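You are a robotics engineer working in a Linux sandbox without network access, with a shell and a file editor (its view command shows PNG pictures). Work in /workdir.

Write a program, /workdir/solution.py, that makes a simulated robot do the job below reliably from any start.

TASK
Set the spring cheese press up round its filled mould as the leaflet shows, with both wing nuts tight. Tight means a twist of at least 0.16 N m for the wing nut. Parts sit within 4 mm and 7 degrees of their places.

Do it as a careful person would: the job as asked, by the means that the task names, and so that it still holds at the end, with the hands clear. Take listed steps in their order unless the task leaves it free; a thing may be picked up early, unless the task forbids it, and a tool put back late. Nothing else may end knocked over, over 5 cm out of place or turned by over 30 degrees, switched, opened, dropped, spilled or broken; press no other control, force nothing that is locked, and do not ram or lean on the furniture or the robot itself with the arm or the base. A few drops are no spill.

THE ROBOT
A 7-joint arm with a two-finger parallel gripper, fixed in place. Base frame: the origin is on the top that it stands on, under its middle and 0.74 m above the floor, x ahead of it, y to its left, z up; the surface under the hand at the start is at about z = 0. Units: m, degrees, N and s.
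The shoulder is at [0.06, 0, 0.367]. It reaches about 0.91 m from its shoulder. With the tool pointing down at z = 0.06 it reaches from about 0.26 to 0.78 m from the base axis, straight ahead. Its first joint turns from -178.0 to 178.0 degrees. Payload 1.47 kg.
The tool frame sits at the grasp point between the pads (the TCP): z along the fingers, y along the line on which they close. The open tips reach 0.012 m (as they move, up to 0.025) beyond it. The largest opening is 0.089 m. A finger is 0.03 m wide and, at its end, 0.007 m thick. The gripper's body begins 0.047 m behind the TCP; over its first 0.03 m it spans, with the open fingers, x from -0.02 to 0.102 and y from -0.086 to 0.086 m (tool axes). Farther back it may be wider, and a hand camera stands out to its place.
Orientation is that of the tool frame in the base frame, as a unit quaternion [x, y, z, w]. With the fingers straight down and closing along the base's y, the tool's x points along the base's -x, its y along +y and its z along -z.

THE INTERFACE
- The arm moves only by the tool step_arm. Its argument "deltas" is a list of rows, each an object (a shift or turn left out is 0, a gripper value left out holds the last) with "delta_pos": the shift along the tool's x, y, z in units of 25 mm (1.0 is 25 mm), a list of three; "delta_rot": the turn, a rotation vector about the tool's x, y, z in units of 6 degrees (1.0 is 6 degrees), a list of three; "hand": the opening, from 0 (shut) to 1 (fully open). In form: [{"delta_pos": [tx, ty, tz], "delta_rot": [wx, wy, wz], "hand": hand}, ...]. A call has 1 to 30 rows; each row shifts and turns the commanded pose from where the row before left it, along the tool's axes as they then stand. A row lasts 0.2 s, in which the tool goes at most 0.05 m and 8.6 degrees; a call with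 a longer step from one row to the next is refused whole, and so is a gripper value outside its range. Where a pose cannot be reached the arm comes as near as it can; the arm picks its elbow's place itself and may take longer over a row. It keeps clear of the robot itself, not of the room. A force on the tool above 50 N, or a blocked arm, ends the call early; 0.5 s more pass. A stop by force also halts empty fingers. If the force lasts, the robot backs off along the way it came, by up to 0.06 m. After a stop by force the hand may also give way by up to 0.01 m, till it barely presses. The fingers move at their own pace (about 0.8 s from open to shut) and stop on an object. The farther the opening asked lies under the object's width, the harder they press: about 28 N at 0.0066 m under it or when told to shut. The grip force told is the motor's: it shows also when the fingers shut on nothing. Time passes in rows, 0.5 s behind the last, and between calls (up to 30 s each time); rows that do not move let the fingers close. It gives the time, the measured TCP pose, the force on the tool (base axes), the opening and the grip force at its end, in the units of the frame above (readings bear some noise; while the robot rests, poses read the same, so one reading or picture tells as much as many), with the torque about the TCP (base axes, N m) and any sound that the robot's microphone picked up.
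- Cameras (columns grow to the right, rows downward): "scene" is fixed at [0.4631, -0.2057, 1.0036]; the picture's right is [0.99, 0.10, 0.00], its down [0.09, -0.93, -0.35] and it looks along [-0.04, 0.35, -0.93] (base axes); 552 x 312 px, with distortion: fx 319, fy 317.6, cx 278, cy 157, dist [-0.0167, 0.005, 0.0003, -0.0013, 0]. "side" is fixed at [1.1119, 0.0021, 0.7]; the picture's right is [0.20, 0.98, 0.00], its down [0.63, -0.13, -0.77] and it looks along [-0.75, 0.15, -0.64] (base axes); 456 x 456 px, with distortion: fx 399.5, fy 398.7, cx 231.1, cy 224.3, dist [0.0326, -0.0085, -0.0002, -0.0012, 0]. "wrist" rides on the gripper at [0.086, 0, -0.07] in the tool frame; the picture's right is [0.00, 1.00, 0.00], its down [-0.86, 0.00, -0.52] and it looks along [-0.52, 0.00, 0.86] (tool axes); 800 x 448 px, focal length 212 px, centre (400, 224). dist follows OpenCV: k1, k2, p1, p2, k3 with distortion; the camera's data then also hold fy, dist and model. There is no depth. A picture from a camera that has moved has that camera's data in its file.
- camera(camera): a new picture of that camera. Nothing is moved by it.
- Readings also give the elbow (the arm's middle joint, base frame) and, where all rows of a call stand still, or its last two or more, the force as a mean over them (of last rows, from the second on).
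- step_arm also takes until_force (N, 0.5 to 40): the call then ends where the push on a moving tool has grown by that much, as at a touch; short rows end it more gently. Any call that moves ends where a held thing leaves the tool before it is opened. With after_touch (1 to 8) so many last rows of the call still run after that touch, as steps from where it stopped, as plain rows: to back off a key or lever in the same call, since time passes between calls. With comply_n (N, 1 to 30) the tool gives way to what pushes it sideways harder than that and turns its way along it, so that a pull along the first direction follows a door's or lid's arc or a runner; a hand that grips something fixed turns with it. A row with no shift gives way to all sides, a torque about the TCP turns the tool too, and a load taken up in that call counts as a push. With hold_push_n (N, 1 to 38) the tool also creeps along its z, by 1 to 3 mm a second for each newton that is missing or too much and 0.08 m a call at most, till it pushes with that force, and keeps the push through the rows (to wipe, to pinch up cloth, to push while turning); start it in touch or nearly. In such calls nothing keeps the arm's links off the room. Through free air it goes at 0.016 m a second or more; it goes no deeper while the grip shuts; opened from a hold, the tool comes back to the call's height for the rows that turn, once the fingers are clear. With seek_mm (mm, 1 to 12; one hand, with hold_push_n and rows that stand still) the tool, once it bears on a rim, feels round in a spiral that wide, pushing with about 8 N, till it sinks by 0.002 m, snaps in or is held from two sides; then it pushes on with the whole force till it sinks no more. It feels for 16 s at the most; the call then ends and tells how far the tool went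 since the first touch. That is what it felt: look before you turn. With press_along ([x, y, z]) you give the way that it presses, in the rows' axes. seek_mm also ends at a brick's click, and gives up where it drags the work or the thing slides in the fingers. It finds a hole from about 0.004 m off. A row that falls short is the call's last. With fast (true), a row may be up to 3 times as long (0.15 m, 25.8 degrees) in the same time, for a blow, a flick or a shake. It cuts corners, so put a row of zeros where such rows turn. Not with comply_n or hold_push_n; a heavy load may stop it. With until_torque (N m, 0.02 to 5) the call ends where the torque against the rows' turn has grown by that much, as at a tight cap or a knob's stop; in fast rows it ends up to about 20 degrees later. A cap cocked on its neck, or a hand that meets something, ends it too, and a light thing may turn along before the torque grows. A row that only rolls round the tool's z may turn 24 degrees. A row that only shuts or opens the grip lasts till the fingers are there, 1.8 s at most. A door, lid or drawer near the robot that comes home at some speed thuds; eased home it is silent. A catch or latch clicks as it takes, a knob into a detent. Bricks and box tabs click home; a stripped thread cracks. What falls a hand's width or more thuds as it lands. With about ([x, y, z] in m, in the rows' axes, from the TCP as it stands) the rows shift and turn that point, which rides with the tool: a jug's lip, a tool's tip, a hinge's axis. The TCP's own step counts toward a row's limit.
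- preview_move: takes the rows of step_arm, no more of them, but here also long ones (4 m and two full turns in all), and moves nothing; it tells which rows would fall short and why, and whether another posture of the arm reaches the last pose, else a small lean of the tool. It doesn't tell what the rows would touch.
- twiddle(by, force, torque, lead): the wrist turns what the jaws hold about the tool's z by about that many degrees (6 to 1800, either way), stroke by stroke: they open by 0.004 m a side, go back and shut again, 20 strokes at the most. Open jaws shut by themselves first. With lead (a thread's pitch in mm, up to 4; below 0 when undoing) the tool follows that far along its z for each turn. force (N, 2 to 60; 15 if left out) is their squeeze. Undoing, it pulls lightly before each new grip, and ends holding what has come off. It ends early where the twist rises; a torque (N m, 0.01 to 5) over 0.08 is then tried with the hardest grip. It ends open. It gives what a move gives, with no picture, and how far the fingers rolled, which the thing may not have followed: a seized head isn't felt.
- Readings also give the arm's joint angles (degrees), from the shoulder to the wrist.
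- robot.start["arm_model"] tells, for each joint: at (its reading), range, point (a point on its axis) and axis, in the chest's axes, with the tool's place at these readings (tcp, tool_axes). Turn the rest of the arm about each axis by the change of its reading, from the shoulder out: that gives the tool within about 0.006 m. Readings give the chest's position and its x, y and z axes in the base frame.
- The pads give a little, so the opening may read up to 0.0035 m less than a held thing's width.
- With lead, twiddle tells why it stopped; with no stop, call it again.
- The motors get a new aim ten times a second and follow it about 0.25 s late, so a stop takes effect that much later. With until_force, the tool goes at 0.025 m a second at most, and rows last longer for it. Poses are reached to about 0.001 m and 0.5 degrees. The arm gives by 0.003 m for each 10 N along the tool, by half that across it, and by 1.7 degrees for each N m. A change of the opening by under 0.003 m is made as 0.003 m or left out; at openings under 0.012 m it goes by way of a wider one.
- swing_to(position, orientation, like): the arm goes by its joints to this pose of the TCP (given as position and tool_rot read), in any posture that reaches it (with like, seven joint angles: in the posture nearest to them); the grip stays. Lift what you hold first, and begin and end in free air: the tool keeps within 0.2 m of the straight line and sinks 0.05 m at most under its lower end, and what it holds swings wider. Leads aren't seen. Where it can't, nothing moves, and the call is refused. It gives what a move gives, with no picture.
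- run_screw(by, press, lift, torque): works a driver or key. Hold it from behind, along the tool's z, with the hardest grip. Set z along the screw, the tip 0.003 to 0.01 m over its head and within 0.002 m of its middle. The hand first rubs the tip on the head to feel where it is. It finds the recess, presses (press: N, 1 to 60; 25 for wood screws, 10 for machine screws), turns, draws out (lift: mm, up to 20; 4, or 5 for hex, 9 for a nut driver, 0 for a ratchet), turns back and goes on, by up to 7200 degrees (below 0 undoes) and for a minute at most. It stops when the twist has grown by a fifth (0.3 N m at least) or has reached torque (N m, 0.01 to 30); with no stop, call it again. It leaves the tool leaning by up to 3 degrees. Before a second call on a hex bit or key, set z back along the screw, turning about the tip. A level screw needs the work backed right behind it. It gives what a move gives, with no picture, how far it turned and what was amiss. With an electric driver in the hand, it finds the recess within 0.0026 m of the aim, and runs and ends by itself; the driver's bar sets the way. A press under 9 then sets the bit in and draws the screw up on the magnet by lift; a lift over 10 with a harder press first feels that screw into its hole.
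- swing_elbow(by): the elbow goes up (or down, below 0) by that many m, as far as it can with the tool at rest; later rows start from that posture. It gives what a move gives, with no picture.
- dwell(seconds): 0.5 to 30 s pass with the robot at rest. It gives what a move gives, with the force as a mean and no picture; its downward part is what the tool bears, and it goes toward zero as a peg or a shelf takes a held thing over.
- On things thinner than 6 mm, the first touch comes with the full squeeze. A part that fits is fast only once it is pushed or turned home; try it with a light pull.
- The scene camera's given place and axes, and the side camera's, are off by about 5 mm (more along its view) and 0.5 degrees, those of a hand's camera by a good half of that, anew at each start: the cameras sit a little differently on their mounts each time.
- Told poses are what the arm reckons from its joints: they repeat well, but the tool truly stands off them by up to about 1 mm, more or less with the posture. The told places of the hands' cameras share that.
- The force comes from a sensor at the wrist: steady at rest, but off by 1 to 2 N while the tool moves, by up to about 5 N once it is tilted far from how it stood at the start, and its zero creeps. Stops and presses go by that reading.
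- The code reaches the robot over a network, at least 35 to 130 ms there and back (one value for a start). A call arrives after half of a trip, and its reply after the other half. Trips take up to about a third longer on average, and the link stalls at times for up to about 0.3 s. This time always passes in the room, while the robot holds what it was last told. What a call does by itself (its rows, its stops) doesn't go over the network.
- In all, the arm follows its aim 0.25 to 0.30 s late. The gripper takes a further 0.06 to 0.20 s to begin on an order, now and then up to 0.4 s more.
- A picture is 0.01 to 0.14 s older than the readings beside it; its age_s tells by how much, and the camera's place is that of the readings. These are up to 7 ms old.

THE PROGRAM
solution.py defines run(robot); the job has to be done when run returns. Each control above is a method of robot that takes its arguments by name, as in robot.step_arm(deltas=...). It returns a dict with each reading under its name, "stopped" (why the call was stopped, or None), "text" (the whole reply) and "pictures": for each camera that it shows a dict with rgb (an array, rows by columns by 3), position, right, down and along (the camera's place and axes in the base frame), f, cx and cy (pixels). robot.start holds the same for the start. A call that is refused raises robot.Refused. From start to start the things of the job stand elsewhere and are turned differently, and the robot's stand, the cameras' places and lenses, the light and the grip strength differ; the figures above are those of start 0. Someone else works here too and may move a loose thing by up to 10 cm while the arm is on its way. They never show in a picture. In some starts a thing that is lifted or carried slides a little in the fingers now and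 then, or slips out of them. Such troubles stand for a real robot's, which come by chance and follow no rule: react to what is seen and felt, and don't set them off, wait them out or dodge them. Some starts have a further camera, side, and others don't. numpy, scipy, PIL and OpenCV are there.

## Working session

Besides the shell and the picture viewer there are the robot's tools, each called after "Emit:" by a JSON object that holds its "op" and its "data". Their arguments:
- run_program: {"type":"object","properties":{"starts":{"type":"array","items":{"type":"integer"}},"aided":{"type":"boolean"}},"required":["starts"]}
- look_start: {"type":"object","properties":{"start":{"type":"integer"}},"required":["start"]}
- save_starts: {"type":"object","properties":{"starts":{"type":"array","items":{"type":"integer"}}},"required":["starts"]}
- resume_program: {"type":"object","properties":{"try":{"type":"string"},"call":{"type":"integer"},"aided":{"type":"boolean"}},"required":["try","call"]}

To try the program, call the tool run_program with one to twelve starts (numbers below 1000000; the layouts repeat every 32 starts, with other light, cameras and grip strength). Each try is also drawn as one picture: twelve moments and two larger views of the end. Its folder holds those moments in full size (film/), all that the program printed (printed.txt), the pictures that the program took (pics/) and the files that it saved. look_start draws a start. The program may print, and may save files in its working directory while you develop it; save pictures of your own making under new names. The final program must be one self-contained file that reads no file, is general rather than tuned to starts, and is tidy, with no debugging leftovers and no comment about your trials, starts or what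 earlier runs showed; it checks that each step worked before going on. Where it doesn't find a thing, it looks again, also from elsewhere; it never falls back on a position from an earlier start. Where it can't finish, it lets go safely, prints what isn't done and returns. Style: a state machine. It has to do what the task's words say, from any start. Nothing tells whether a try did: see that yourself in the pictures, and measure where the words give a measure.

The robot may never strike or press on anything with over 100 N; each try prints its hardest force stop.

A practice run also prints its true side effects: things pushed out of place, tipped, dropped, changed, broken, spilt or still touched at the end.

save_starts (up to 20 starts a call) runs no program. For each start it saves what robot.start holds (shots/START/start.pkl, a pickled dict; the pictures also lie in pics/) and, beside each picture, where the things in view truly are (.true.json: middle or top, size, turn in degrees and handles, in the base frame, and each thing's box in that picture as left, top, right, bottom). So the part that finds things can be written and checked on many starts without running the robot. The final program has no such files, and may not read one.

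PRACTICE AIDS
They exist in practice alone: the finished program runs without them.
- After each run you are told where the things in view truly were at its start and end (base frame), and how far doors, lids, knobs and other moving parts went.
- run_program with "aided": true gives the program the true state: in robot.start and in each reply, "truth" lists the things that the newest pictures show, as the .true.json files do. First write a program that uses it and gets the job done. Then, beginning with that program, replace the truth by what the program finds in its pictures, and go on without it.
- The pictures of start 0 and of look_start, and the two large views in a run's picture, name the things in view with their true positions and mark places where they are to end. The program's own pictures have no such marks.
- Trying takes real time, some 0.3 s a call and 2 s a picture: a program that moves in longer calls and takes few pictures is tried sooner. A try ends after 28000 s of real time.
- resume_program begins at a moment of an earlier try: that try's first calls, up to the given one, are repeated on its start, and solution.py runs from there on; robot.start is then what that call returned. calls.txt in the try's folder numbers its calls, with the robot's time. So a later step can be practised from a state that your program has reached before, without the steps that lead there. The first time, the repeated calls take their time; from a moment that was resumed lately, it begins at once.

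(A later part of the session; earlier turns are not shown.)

```bash
cd /workdir && python3 dev/slips.py 0 2>/dev/null | grep -E "mould|follower|dish" | cut -c1-200; echo; grep -l -E "left the tool|has slipped" runs/*/printed.txt | wc -l
```

```text
016_start12 align follower hand None -> [([0.139, 0.28, 0.022], 0)]
018_start12 carry follower hand [0.135 0.283 0.192] -> [([0.128, 0.287, 0.022], 0)]
018_start5 carry mould hand [0.242 0.182 0.14 ] -> [([0.238, 0.193, 0.036], 0)]
021_start15 pick drip dish hand [0.222 0.135 0.062] -> [([0.182, 0.169, 0.01], 0)]
021_start15 carry mould hand [0.233 0.396 0.208] -> [([0.203, 0.44, 0.036], 0)]
025_start132 carry mould hand [0.152 0.276 0.2  ] -> [([0.127, 0.281, 0.036], 0)]
025_start133 carry mould hand [0.324 0.261 0.2  ] -> [([0.324, 0.262, 0.036], 0)]
025_start133 carry follower hand [ 0.624 -0.202  0.14 ] -> [([0.628, -0.198, 0.022], 0)]
030_start141 carry mould hand [0.216 0.219 0.14 ] -> [([0.224, 0.223, 0.036], 0)]
030_start144 pick drip dish hand [ 0.24  -0.021  0.062] -> [([0.241, 0.025, 0.01], 0)]
032_start141 carry drip dish hand [0.33  0.051 0.279] -> [([0.262, 0.12, 0.01], 180)]
032_start155 carry mould hand [ 0.479 -0.045  0.337] -> [([0.526, -0.056, 0.036], 0)]
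033_start219 carry mould hand [ 0.449 -0.04   0.266] -> [([0.438, -0.04, 0.036], 0)]
033_start227 carry follower hand [0.714 0.328 0.142] -> [([0.715, 0.329, 0.022], 0)]
034_start234 carry mould hand [0.182 0.289 0.14 ] -> [([0.171, 0.296, 0.036], 0)]
034_start237 carry mould hand [0.216 0.221 0.14 ] -> [([0.199, 0.237, 0.036], 0)]
034_start242 carry mould hand [0.102 0.285 0.2  ] -> [([0.098, 0.287, 0.036], 0)]
037_start245 carry drip dish hand [ 0.249 -0.085  0.14 ] -> [([0.258, -0.036, 0.01], 0)]
037_start247 carry drip dish hand [0.374 0.147 0.138] -> []
038_start291 carry drip dish hand [0.232 0.042 0.162] -> [([0.231, 0.075, 0.01], 0)]
038_start291 pick follower hand [0.714 0.327 0.075] -> []
039_start302 carry drip dish hand [0.152 0.297 0.201] -> [([0.168, 0.296, 0.026], 19)]
041_start328 carry follower hand [0.715 0.276 0.14 ] -> [([0.73, 0.282, 0.022], 0)]
041_start331 carry mould hand [0.464 0.096 0.224] -> [([0.393, 0.08, 0.036], 0)]
042_start334 carry mould hand [0.05  0.397 0.14 ] -> []
042_start339 carry follower hand [0.405 0.692 0.3  ] -> [([0.414, 0.726, 0.022], 0)]
052_start2051 carry follower hand [0.713 0.328 0.289] -> [([0.718, 0.335, 0.022], 0)]
057_start359 pick follower hand [0.687 0.    0.073] -> []
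057_start359 carry follower hand [ 0.688 -0.002  0.081] -> [([0.686, -0.003, 0.022], 0)]
057_start365 carry mould hand [0.378 0.223 0.198] -> [([0.325, 0.24, 0.036], 0)]
058_start371 carry mould hand [0.074 0.321 0.173] -> []
060_start389 carry drip dish hand [ 0.344 -0.223  0.141] -> [([0.335, -0.209, 0.01], 0)]
060_start391 carry mould hand [0.222 0.214 0.213] -> [([0.222, 0.212, 0.036], 0)]
066_start447 carry mould hand [0.687 0.268 0.279] -> [([0.705, 0.284, 0.036], 0)]

75
```

```bash
cd /workdir && cmp solution.py dev/final_v3.py && cmp solution.py runs/064_start3014/solution.py && echo identical && grep -n -E "trace|pickle|open\(|truth" solution.py
```

```text
identical
```

Emit:
{"op": "run_program", "data": {"starts": [4000,4003,4005,4008,4011,4014,4016,4019,4020,4023,4026,4029]}}

```text
start 4000: the program ran to its end; ended at 751 s after 432 calls; force stops 0; side effects: none; picture: runs/067_start4000/film.png
truly, at the start (base frame, m): press base middle [0.367, 0.312, 0.096], turned -88.0 degrees; drip dish middle [0.193, 0.119, 0.01], turned 16.0 degrees; filled cheese mould middle [0.136, 0.369, 0.036], turned -176.0 degrees; cheese follower middle [0.628, 0.33, 0.022], turned 28.0 degrees; cross bar middle [0.399, 0.145, 0.009], turned 5.0 degrees; press spring middle [0.579, 0.409, 0.014], turned 105.0 degrees; thrust collar middle [0.469, 0.046, 0.005], turned -141.0 degrees; press spring middle [0.493, 0.198, 0.014], turned -140.0 degrees; thrust collar middle [0.698, 0.189, 0.005], turned -28.0 degrees; wing nut middle [0.567, 0.063, 0.008], turned -16.0 degrees; wing nut middle [0.499, 0.351, 0.008], turned 73.0 degrees
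truly, at the end (base frame, m): press base middle [0.366, 0.312, 0.096], turned -88.0 degrees; drip dish middle [0.368, 0.312, 0.042], turned 61.0 degrees; filled cheese mould middle [0.366, 0.312, 0.071], turned 157.0 degrees; cheese follower middle [0.367, 0.312, 0.103], turned 30.0 degrees; cross bar middle [0.367, 0.312, 0.134], turned 92.0 degrees; press spring middle [0.37, 0.224, 0.157], turned 70.0 degrees; thrust collar middle [0.37, 0.224, 0.175], turned -140.0 degrees; press spring middle [0.363, 0.4, 0.157], turned -138.0 degrees; thrust collar middle [0.363, 0.399, 0.176], turned -41.0 degrees; wing nut middle [0.363, 0.4, 0.191], turned 10.0 degrees; wing nut middle [0.37, 0.224, 0.191], turned -169.0 degrees; cheese press leaflet middle [0.431, 0.562, 0.133], turned 0.0 degrees
The press is set up, and both wing nuts are tight.

start 4003: the program ran to its end; ended at 840 s after 472 calls; force stops 0; side effects: none; picture: runs/067_start4003/film.png
truly, at the start (base frame, m): press base middle [0.4, 0.364, 0.096], turned 1.0 degrees; drip dish middle [0.206, 0.091, 0.01], turned -5.0 degrees; filled cheese mould middle [0.191, 0.383, 0.036], turned 10.0 degrees; cheese follower middle [0.717, 0.33, 0.022], turned 158.0 degrees; cross bar middle [0.454, 0.082, 0.009], turned -117.0 degrees; press spring middle [0.549, 0.211, 0.014], turned -164.0 degrees; thrust collar middle [0.592, 0.311, 0.005], turned -157.0 degrees; press spring middle [0.635, 0.229, 0.014], turned -3.0 degrees; thrust collar middle [0.335, 0.252, 0.005], turned -93.0 degrees; wing nut middle [0.524, 0.25, 0.008], turned -178.0 degrees; wing nut middle [0.642, 0.037, 0.008], turned -167.0 degrees
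truly, at the end (base frame, m): press base middle [0.4, 0.363, 0.096], turned 1.0 degrees; drip dish middle [0.4, 0.363, 0.042], turned -37.0 degrees; filled cheese mould middle [0.401, 0.364, 0.071], turned 56.0 degrees; cheese follower middle [0.4, 0.364, 0.103], turned 99.0 degrees; cross bar middle [0.4, 0.364, 0.134], turned -179.0 degrees; press spring middle [0.488, 0.365, 0.157], turned -177.0 degrees; thrust collar middle [0.312, 0.362, 0.175], turned -98.0 degrees; press spring middle [0.312, 0.362, 0.157], turned 65.0 degrees; thrust collar middle [0.488, 0.365, 0.175], turned 88.0 degrees; wing nut middle [0.312, 0.362, 0.191], turned 100.0 degrees; wing nut middle [0.488, 0.365, 0.191], turned -81.0 degrees; cheese press leaflet middle [0.442, 0.566, 0.133], turned 0.0 degrees
pick: the jaws missed the wing nut
The press is set up, and both wing nuts are tight.

start 4005: the program ran to its end; ended at 827 s after 479 calls; force stops 0; side effects: none; picture: runs/067_start4005/film.png
truly, at the start (base frame, m): press base middle [0.469, -0.055, 0.096], turned -40.0 degrees; drip dish middle [0.318, -0.177, 0.01], turned -81.0 degrees; filled cheese mould middle [0.24, 0.18, 0.036], turned -127.0 degrees; cheese follower middle [0.624, -0.202, 0.022], turned -147.0 degrees; cross bar middle [0.432, -0.356, 0.009], turned -47.0 degrees; press spring middle [0.567, -0.345, 0.014], turned -70.0 degrees; thrust collar middle [0.597, -0.391, 0.005], turned -12.0 degrees; press spring middle [0.63, -0.321, 0.014], turned 46.0 degrees; thrust collar middle [0.701, -0.331, 0.005], turned -68.0 degrees; wing nut middle [0.778, -0.219, 0.008], turned -39.0 degrees; wing nut middle [0.535, -0.244, 0.008], turned -9.0 degrees; cheese press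 leaflet middle [0.675, 0.108, 0.133], turned -40.0 degrees
truly, at the end (base frame, m): press base middle [0.469, -0.056, 0.096], turned -39.0 degrees; drip dish middle [0.47, -0.055, 0.042], turned -150.0 degrees; filled cheese mould middle [0.469, -0.056, 0.071], turned 149.0 degrees; cheese follower middle [0.47, -0.055, 0.103], turned -142.0 degrees; cross bar middle [0.47, -0.056, 0.134], turned -40.0 degrees; press spring middle [0.537, -0.111, 0.157], turned 39.0 degrees; thrust collar middle [0.4, 0.0, 0.175], turned 83.0 degrees; press spring middle [0.401, 0.001, 0.157], turned 123.0 degrees; thrust collar middle [0.537, -0.111, 0.175], turned 13.0 degrees; wing nut middle [0.537, -0.112, 0.191], turned 60.0 degrees; wing nut middle [0.401, 0.0, 0.191], turned -121.0 degrees; cheese press leaflet middle [0.675, 0.108, 0.133], turned -40.0 degrees
approach: the mould is not where it was
The press is set up, and both wing nuts are tight.

start 4008: the program ran to its end; ended at 780 s after 439 calls; force stops 0; side effects: none; picture: runs/067_start4008/film.png
truly, at the start (base frame, m): press base middle [0.397, 0.249, 0.096], turned -8.0 degrees; drip dish middle [0.191, 0.115, 0.01], turned 13.0 degrees; filled cheese mould middle [0.192, 0.309, 0.036], turned 136.0 degrees; cheese follower middle [0.718, 0.278, 0.022], turned 123.0 degrees; cross bar middle [0.444, 0.035, 0.009], turned -132.0 degrees; press spring middle [0.357, 0.364, 0.014], turned 178.0 degrees; thrust collar middle [0.305, 0.089, 0.005], turned -47.0 degrees; press spring middle [0.578, 0.116, 0.014], turned -2.0 degrees; thrust collar middle [0.588, 0.27, 0.005], turned 124.0 degrees; wing nut middle [0.617, 0.217, 0.008], turned -154.0 degrees; wing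 nut middle [0.665, 0.117, 0.008], turned -155.0 degrees
truly, at the end (base frame, m): press base middle [0.397, 0.248, 0.096], turned -8.0 degrees; drip dish middle [0.397, 0.249, 0.042], turned -57.0 degrees; filled cheese mould middle [0.396, 0.248, 0.071], turned 98.0 degrees; cheese follower middle [0.396, 0.249, 0.103], turned 56.0 degrees; cross bar middle [0.397, 0.249, 0.134], turned 172.0 degrees; press spring middle [0.484, 0.236, 0.157], turned -166.0 degrees; thrust collar middle [0.309, 0.26, 0.176], turned 19.0 degrees; press spring middle [0.309, 0.26, 0.157], turned 80.0 degrees; thrust collar middle [0.484, 0.235, 0.175], turned -122.0 degrees; wing nut middle [0.484, 0.236, 0.191], turned 89.0 degrees; wing nut middle [0.309, 0.26, 0.191], turned 91.0 degrees; cheese press leaflet middle [0.394, 0.514, 0.133], turned 3.0 degrees
The press is set up, and both wing nuts are tight.

start 4011: the program ran to its end; ended at 812 s after 467 calls; force stops 0; side effects: none; picture: runs/067_start4011/film.png
truly, at the start (base frame, m): press base middle [0.469, -0.176, 0.096], turned -42.0 degrees; drip dish middle [0.214, -0.113, 0.01], turned -78.0 degrees; filled cheese mould middle [0.375, 0.075, 0.036], turned -41.0 degrees; cheese follower middle [0.676, -0.34, 0.022], turned -156.0 degrees; cross bar middle [0.416, -0.471, 0.009], turned 143.0 degrees; press spring middle [0.339, -0.243, 0.014], turned -88.0 degrees; thrust collar middle [0.627, -0.429, 0.005], turned -12.0 degrees; press spring middle [0.451, -0.015, 0.014], turned 41.0 degrees; thrust collar middle [0.64, -0.174, 0.005], turned 113.0 degrees; wing nut middle [0.389, -0.288, 0.008], turned -24.0 degrees; wing nut middle [0.74, -0.243, 0.008], turned 49.0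 degrees; cheese press leaflet middle [0.642, 0.063, 0.133], turned -46.0 degrees
truly, at the end (base frame, m): press base middle [0.467, -0.176, 0.096], turned -43.0 degrees; drip dish middle [0.468, -0.174, 0.042], turned -94.0 degrees; filled cheese mould middle [0.467, -0.175, 0.071], turned -54.0 degrees; cheese follower middle [0.467, -0.175, 0.103], turned 146.0 degrees; cross bar middle [0.467, -0.176, 0.134], turned 137.0 degrees; press spring middle [0.403, -0.115, 0.157], turned 5.0 degrees; thrust collar middle [0.402, -0.116, 0.176], turned 70.0 degrees; press spring middle [0.531, -0.235, 0.157], turned 23.0 degrees; thrust collar middle [0.531, -0.236, 0.175], turned 159.0 degrees; wing nut middle [0.403, -0.115, 0.191], turned 57.0 degrees; wing nut middle [0.531, -0.236, 0.191], turned 56.0 degrees; cheese press leaflet middle [0.642, 0.063, 0.133], turned -46.0 degrees
approach: the mould is not where it was
The press is set up, and both wing nuts are tight.

start 4014: the program ran to its end; ended at 783 s after 435 calls; force stops 0; side effects: none; picture: runs/067_start4014/film.png
truly, at the start (base frame, m): press base middle [0.33, 0.292, 0.096], turned 5.0 degrees; drip dish middle [0.094, 0.277, 0.01], turned -5.0 degrees; filled cheese mould middle [0.05, 0.397, 0.036], turned 91.0 degrees; cheese follower middle [0.532, 0.389, 0.022], turned -169.0 degrees; cross bar middle [0.338, 0.166, 0.009], turned 178.0 degrees; press spring middle [0.332, 0.417, 0.014], turned 33.0 degrees; thrust collar middle [0.279, 0.084, 0.005], turned -151.0 degrees; press spring middle [0.448, 0.406, 0.014], turned -165.0 degrees; thrust collar middle [0.574, 0.107, 0.005], turned -165.0 degrees; wing nut middle [0.69, 0.189, 0.008],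 turned -112.0 degrees; wing nut middle [0.521, 0.208, 0.008], turned 57.0 degrees; cheese press leaflet middle [0.355, 0.569, 0.133], turned 0.0 degrees; tin whey basin middle [-0.19, 0.573, 0.031], turned -90.0 degrees
truly, at the end (base frame, m): press base middle [0.331, 0.291, 0.096], turned 5.0 degrees; drip dish middle [0.332, 0.291, 0.042], turned -90.0 degrees; filled cheese mould middle [0.331, 0.292, 0.071], turned 6.0 degrees; cheese follower middle [0.331, 0.293, 0.103], turned -119.0 degrees; cross bar middle [0.332, 0.291, 0.134], turned -175.0 degrees; press spring middle [0.418, 0.299, 0.157], turned 99.0 degrees; thrust collar middle [0.418, 0.299, 0.175], turned -70.0 degrees; press spring middle [0.243, 0.282, 0.157], turned -131.0 degrees; thrust collar middle [0.244, 0.282, 0.175], turned -68.0 degrees; wing nut middle [0.418, 0.299, 0.191], turned -76.0 degrees; wing nut middle [0.243, 0.282, 0.191], turned 107.0 degrees; cheese press leaflet middle [0.355, 0.569, 0.133], turned 0.0 degrees
The press is set up, and both wing nuts are tight.

start 4016: the program ran to its end; ended at 838 s after 451 calls; force stops 0; side effects: none; picture: runs/067_start4016/film.png
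truly, at the start (base frame, m): press base middle [0.3, 0.23, 0.096], turned 0.0 degrees; drip dish middle [0.233, 0.032, 0.01], turned 88.0 degrees; filled cheese mould middle [0.059, 0.32, 0.036], turned 36.0 degrees; cheese follower middle [0.69, 0.184, 0.022], turned 10.0 degrees; cross bar middle [0.48, 0.22, 0.009], turned 98.0 degrees; press spring middle [0.416, -0.001, 0.014], turned -65.0 degrees; thrust collar middle [0.508, 0.038, 0.005], turned -106.0 degrees; press spring middle [0.319, -0.014, 0.014], turned 82.0 degrees; thrust collar middle [0.592, 0.326, 0.005], turned 160.0 degrees; wing nut middle [0.254, 0.36, 0.008], turned -48.0 degrees; wing nut middle [0.611, 0.055, 0.008], turned -102.0 degrees; cheese press leaflet middle [0.338, 0.514, 0.133], turned 3.0 degrees
truly, at the end (base frame, m): press base middle [0.3, 0.229, 0.096], turned 0.0 degrees; drip dish middle [0.3, 0.228, 0.042], turned 164.0 degrees; filled cheese mould middle [0.3, 0.229, 0.071], turned -55.0 degrees; cheese follower middle [0.3, 0.23, 0.103], turned 55.0 degrees; cross bar middle [0.301, 0.23, 0.134], turned 0.0 degrees; press spring middle [0.388, 0.229, 0.157], turned 22.0 degrees; thrust collar middle [0.388, 0.229, 0.175], turned -17.0 degrees; press spring middle [0.212, 0.23, 0.157], turned 168.0 degrees; thrust collar middle [0.213, 0.23, 0.175], turned -140.0 degrees; wing nut middle [0.212, 0.229, 0.191], turned -83.0 degrees; wing nut middle [0.388, 0.229, 0.191], turned -79.0 degrees; cheese press leaflet middle [0.338, 0.514, 0.133], turned 3.0 degrees
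approach: the drip dish is not where it was
The press is set up, and both wing nuts are tight.

start 4019: the program ran to its end; ended at 1049 s after 558 calls; force stops 0; side effects: none; picture: runs/067_start4019/film.png
truly, at the start (base frame, m): press base middle [0.262, 0.43, 0.096], turned 65.0 degrees; drip dish middle [0.203, 0.155, 0.01], turned 51.0 degrees; filled cheese mould middle [0.074, 0.32, 0.036], turned -8.0 degrees; cheese follower middle [0.409, 0.699, 0.022], turned -29.0 degrees; cross bar middle [0.437, 0.197, 0.009], turned -38.0 degrees; press spring middle [0.631, 0.337, 0.014], turned 92.0 degrees; thrust collar middle [0.639, 0.39, 0.005], turned 91.0 degrees; press spring middle [0.336, 0.59, 0.014], turned -76.0 degrees; thrust collar middle [0.461, 0.301, 0.005], turned -167.0 degrees; wing nut middle [0.557, 0.603, 0.008], turned 146.0 degrees; wing nut middle [0.506, 0.241, 0.008], turned -83.0 degrees
truly, at the end (base frame, m): press base middle [0.263, 0.429, 0.096], turned 65.0 degrees; drip dish middle [0.263, 0.429, 0.042], turned 8.0 degrees; filled cheese mould middle [0.263, 0.429, 0.071], turned -126.0 degrees; cheese follower middle [0.263, 0.429, 0.103], turned 66.0 degrees; cross bar middle [0.263, 0.429, 0.134], turned 65.0 degrees; press spring middle [0.301, 0.509, 0.157], turned -4.0 degrees; thrust collar middle [0.3, 0.509, 0.176], turned -159.0 degrees; press spring middle [0.226, 0.348, 0.157], turned 64.0 degrees; thrust collar middle [0.226, 0.348, 0.175], turned 120.0 degrees; wing nut middle [0.226, 0.349, 0.191], turned -17.0 degrees; wing nut middle [0.3, 0.509, 0.191], turned 165.0 degrees; cheese press leaflet middle [0.121, 0.643, 0.133], turned 45.0 degrees
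look_round: the leaflet is not in sight
look_round: the leaflet is not in sight
approach: the drip dish is not where it was
carry: the held thing left the tool; the commanded pose is now the measured one
stand_up: the held thing left the tool; the commanded pose is now the measured one
The press is set up, and both wing nuts are tight.

start 4020: the program ran to its end; ended at 1060 s after 569 calls; force stops 0; side effects: none; picture: runs/067_start4020/film.png
truly, at the start (base frame, m): press base middle [0.427, -0.039, 0.096], turned -45.0 degrees; drip dish middle [0.2, 0.126, 0.01], turned -42.0 degrees; filled cheese mould middle [0.314, 0.185, 0.036], turned -145.0 degrees; cheese follower middle [0.716, -0.145, 0.022], turned -44.0 degrees; cross bar middle [0.193, -0.159, 0.009], turned 25.0 degrees; press spring middle [0.618, -0.025, 0.014], turned -21.0 degrees; thrust collar middle [0.532, -0.254, 0.005], turned 65.0 degrees; press spring middle [0.553, 0.059, 0.014], turned 45.0 degrees; thrust collar middle [0.577, -0.12, 0.005], turned -146.0 degrees; wing nut middle [0.439, -0.274, 0.008], turned 81.0 degrees; wing nut middle [0.262, -0.259, 0.008], turned 127.0 degrees
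truly, at the end (base frame, m): press base middle [0.427, -0.04, 0.096], turned -44.0 degrees; drip dish middle [0.427, -0.04, 0.042], turned -160.0 degrees; filled cheese mould middle [0.427, -0.039, 0.071], turned 111.0 degrees; cheese follower middle [0.428, -0.039, 0.103], turned -29.0 degrees; cross bar middle [0.427, -0.04, 0.134], turned 136.0 degrees; press spring middle [0.49, -0.101, 0.157], turned 68.0 degrees; thrust collar middle [0.363, 0.022, 0.175], turned 113.0 degrees; press spring middle [0.364, 0.021, 0.157], turned -158.0 degrees; thrust collar middle [0.49, -0.101, 0.175], turned -101.0 degrees; wing nut middle [0.364, 0.022, 0.191], turned 56.0 degrees; wing nut middle [0.49, -0.101, 0.191], turned 57.0 degrees; cheese press leaflet middle [0.589, 0.205, 0.133], turned -46.0 degrees
approach: there is no clear way for the arm
carry: there is no clear way for the arm
approach: the arm finds no way there
approach: the arm finds no way there
The press is set up, and both wing nuts are tight.

start 4023: the program ran to its end; ended at 760 s after 438 calls; force stops 0; side effects: none; picture: runs/067_start4023/film.png
truly, at the start (base frame, m): press base middle [0.544, 0.245, 0.096], turned 5.0 degrees; drip dish middle [0.337, 0.11, 0.01], turned -23.0 degrees; filled cheese mould middle [0.268, 0.315, 0.036], turned 132.0 degrees; cheese follower middle [0.755, 0.253, 0.022], turned 113.0 degrees; cross bar middle [0.533, 0.105, 0.009], turned 2.0 degrees; press spring middle [0.756, 0.093, 0.014], turned -98.0 degrees; thrust collar middle [0.57, 0.365, 0.005], turned -82.0 degrees; press spring middle [0.693, 0.121, 0.014], turned -76.0 degrees; thrust collar middle [0.695, 0.06, 0.005], turned -71.0 degrees; wing nut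 middle [0.584, 0.003, 0.008], turned -163.0 degrees; wing nut middle [0.511, 0.019, 0.008], turned -65.0 degrees
truly, at the end (base frame, m): press base middle [0.544, 0.246, 0.096], turned 5.0 degrees; drip dish middle [0.544, 0.247, 0.042], turned 29.0 degrees; filled cheese mould middle [0.543, 0.246, 0.071], turned 33.0 degrees; cheese follower middle [0.542, 0.246, 0.103], turned 73.0 degrees; cross bar middle [0.544, 0.246, 0.134], turned 5.0 degrees; press spring middle [0.632, 0.255, 0.157], turned -17.0 degrees; thrust collar middle [0.457, 0.237, 0.175], turned -120.0 degrees; press spring middle [0.456, 0.239, 0.157], turned 4.0 degrees; thrust collar middle [0.632, 0.254, 0.175], turned 27.0 degrees; wing nut middle [0.457, 0.238, 0.191], turned 103.0 degrees; wing nut middle [0.632, 0.254, 0.191], turned -76.0 degrees; cheese press leaflet middle [0.56, 0.505, 0.133], turned -3.0 degrees
The press is set up, and both wing nuts are tight.

start 4026: the program ran to its end; ended at 761 s after 442 calls; force stops 0; side effects: none; picture: runs/067_start4026/film.png
truly, at the start (base frame, m): press base middle [0.402, -0.139, 0.096], turned -46.0 degrees; drip dish middle [0.187, -0.192, 0.01], turned -37.0 degrees; filled cheese mould middle [0.276, 0.075, 0.036], turned 143.0 degrees; cheese follower middle [0.623, -0.383, 0.022], turned -147.0 degrees; cross bar middle [0.271, -0.295, 0.009], turned -115.0 degrees; press spring middle [0.513, -0.075, 0.014], turned 121.0 degrees; thrust collar middle [0.497, -0.286, 0.005], turned -140.0 degrees; press spring middle [0.33, -0.364, 0.014], turned 104.0 degrees; thrust collar middle [0.701, -0.337, 0.005], turned -8.0 degrees; wing nut middle [0.566, -0.295, 0.008], turned 119.0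 degrees; wing nut middle [0.65, -0.179, 0.008], turned 26.0 degrees; cheese press leaflet middle [0.595, 0.073, 0.133], turned -44.0 degrees
truly, at the end (base frame, m): press base middle [0.4, -0.139, 0.096], turned -46.0 degrees; drip dish middle [0.401, -0.14, 0.042], turned -24.0 degrees; filled cheese mould middle [0.401, -0.139, 0.071], turned 112.0 degrees; cheese follower middle [0.401, -0.139, 0.103], turned -102.0 degrees; cross bar middle [0.401, -0.138, 0.134], turned -46.0 degrees; press spring middle [0.462, -0.201, 0.157], turned 154.0 degrees; thrust collar middle [0.461, -0.202, 0.176], turned -69.0 degrees; press spring middle [0.339, -0.076, 0.157], turned -120.0 degrees; thrust collar middle [0.339, -0.076, 0.175], turned -113.0 degrees; wing nut middle [0.462, -0.202, 0.191], turned 55.0 degrees; wing nut middle [0.339, -0.076, 0.191], turned 52.0 degrees; cheese press leaflet middle [0.595, 0.073, 0.133], turned -44.0 degrees
The press is set up, and both wing nuts are tight.

start 4029: the program ran to its end; ended at 982 s after 551 calls; force stops 0; side effects: none; picture: runs/067_start4029/film.png
truly, at the start (base frame, m): press base middle [0.559, 0.125, 0.096], turned 142.0 degrees; drip dish middle [0.612, 0.407, 0.01], turned -165.0 degrees; filled cheese mould middle [0.764, 0.224, 0.036], turned -178.0 degrees; cheese follower middle [0.204, 0.011, 0.022], turned 127.0 degrees; cross bar middle [0.347, 0.296, 0.009], turned -135.0 degrees; press spring middle [0.359, 0.146, 0.014], turned 15.0 degrees; thrust collar middle [0.586, 0.287, 0.005], turned 141.0 degrees; press spring middle [0.438, -0.026, 0.014], turned 171.0 degrees; thrust collar middle [0.412, 0.024, 0.005], turned -113.0 degrees; wing nut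 middle [0.49, -0.089, 0.008], turned 1.0 degrees; wing nut middle [0.561, -0.174, 0.008], turned -180.0 degrees; cheese press leaflet middle [0.768, -0.022, 0.133], turned -134.0 degrees; enamel whey jug middle [0.344, -0.473, 0.075], turned 65.0 degrees
truly, at the end (base frame, m): press base middle [0.558, 0.124, 0.096], turned 142.0 degrees; drip dish middle [0.557, 0.122, 0.042], turned 174.0 degrees; filled cheese mould middle [0.558, 0.124, 0.071], turned 176.0 degrees; cheese follower middle [0.558, 0.123, 0.103], turned 180.0 degrees; cross bar middle [0.558, 0.124, 0.134], turned 142.0 degrees; press spring middle [0.628, 0.069, 0.157], turned 28.0 degrees; thrust collar middle [0.489, 0.177, 0.175], turned -166.0 degrees; press spring middle [0.489, 0.178, 0.157], turned -106.0 degrees; thrust collar middle [0.627, 0.069, 0.175], turned -61.0 degrees; wing nut middle [0.628, 0.07, 0.191], turned 58.0 degrees; wing nut middle [0.489, 0.178, 0.191], turned -116.0 degrees; cheese press leaflet middle [0.768, -0.022, 0.133], turned -134.0 degrees
enter: the mould does not go in
The press is set up, and both wing nuts are tight.
```

View /workdir/runs/067_start4029/film.png

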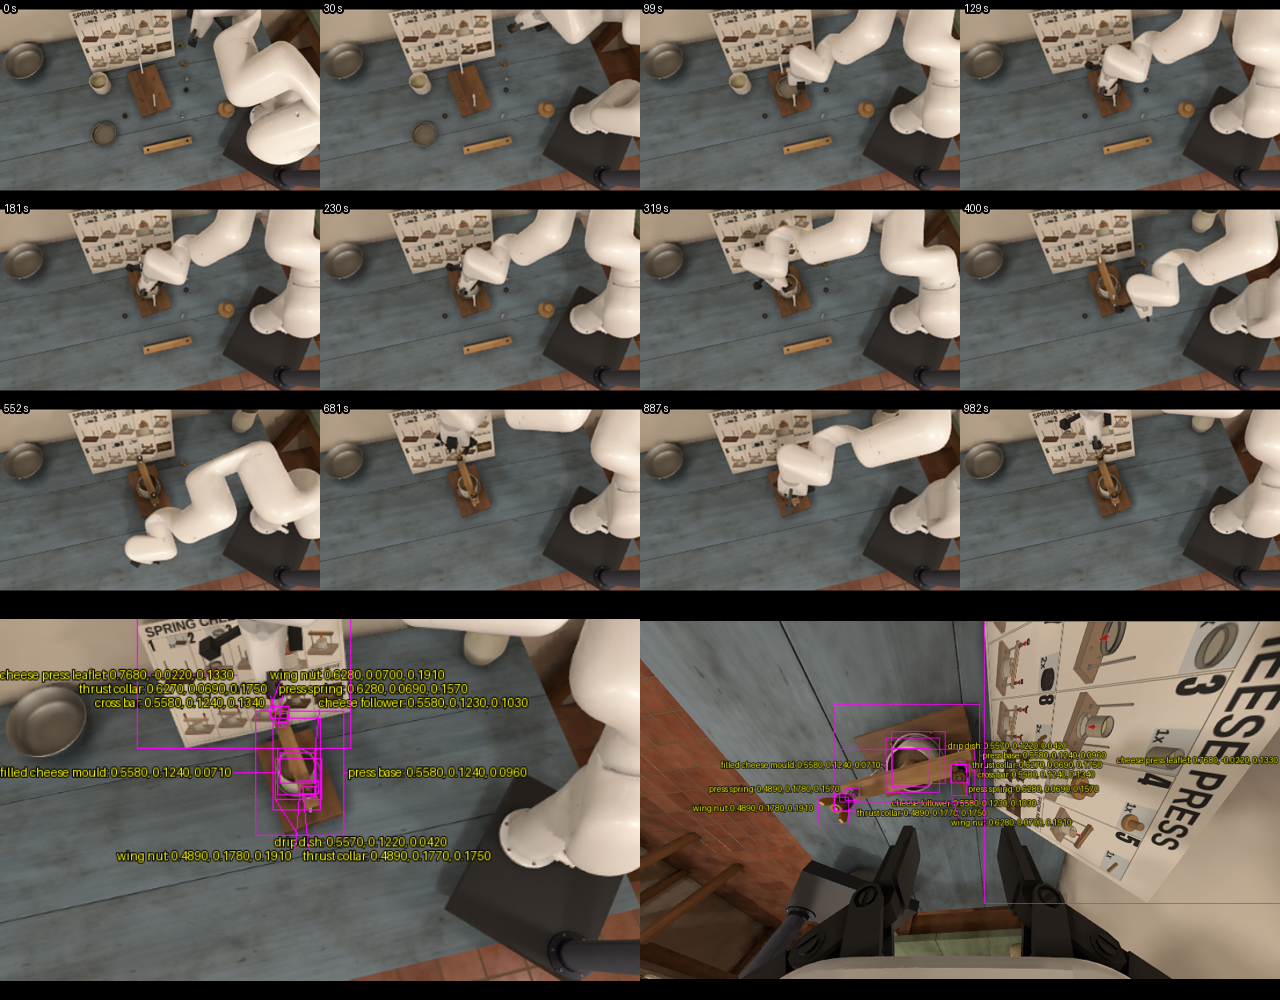

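View /workdir/runs/067_start4019/film.png

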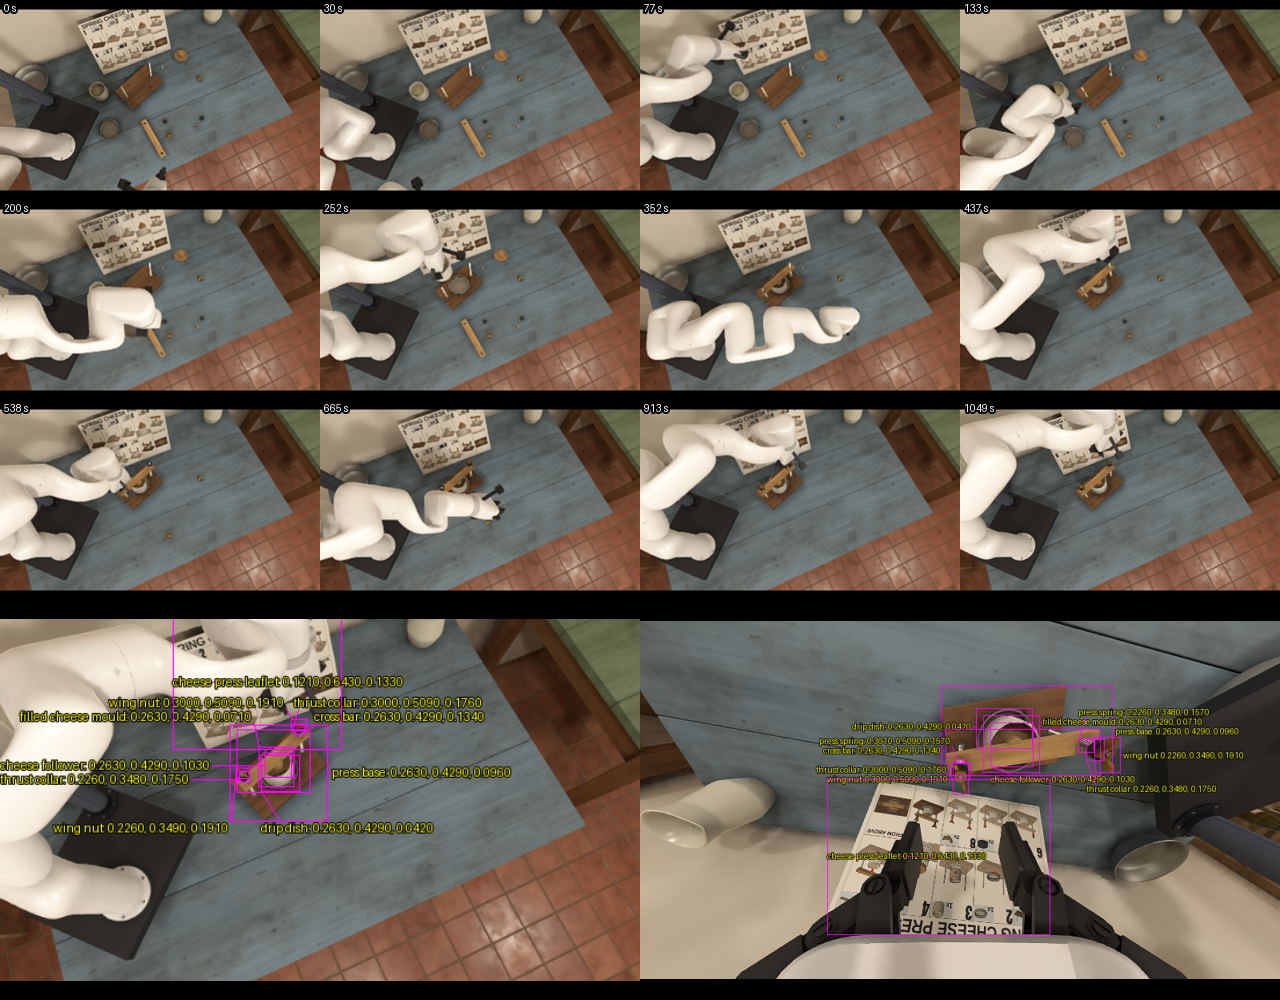

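```bash
cd /workdir && cmp solution.py dev/final_v3.py && echo same; for d in runs/*_start30[0-3][0-9] runs/067_*; do if cmp -s $d/solution.py solution.py; then echo "$(basename $d) | $(grep -c -E 'left the tool|has slipped' $d/printed.txt) slips | $(grep -c 'missed' $d/printed.txt) missed | $(grep -c 'does not go in' $d/printed.txt) notin | $(tail -1 $d/printed.txt | cut -c1-22)"; fi; done | awk -F'|' '{n++; if ($5 ~ /The press/) {ok++; if ($2+0>0) s++; if ($3+0>0) m++; if ($4+0>0) g++} else print} END {print n" tries, "ok" ok, with slips "s", with missed grasp "m", not going in "g}'
```

```text
same
064_start3014 | 1 slips | 0 missed | 0 notin | Not done: mould not fi
44 tries, 43 ok, with slips 9, with missed grasp 2, not going in 1
```

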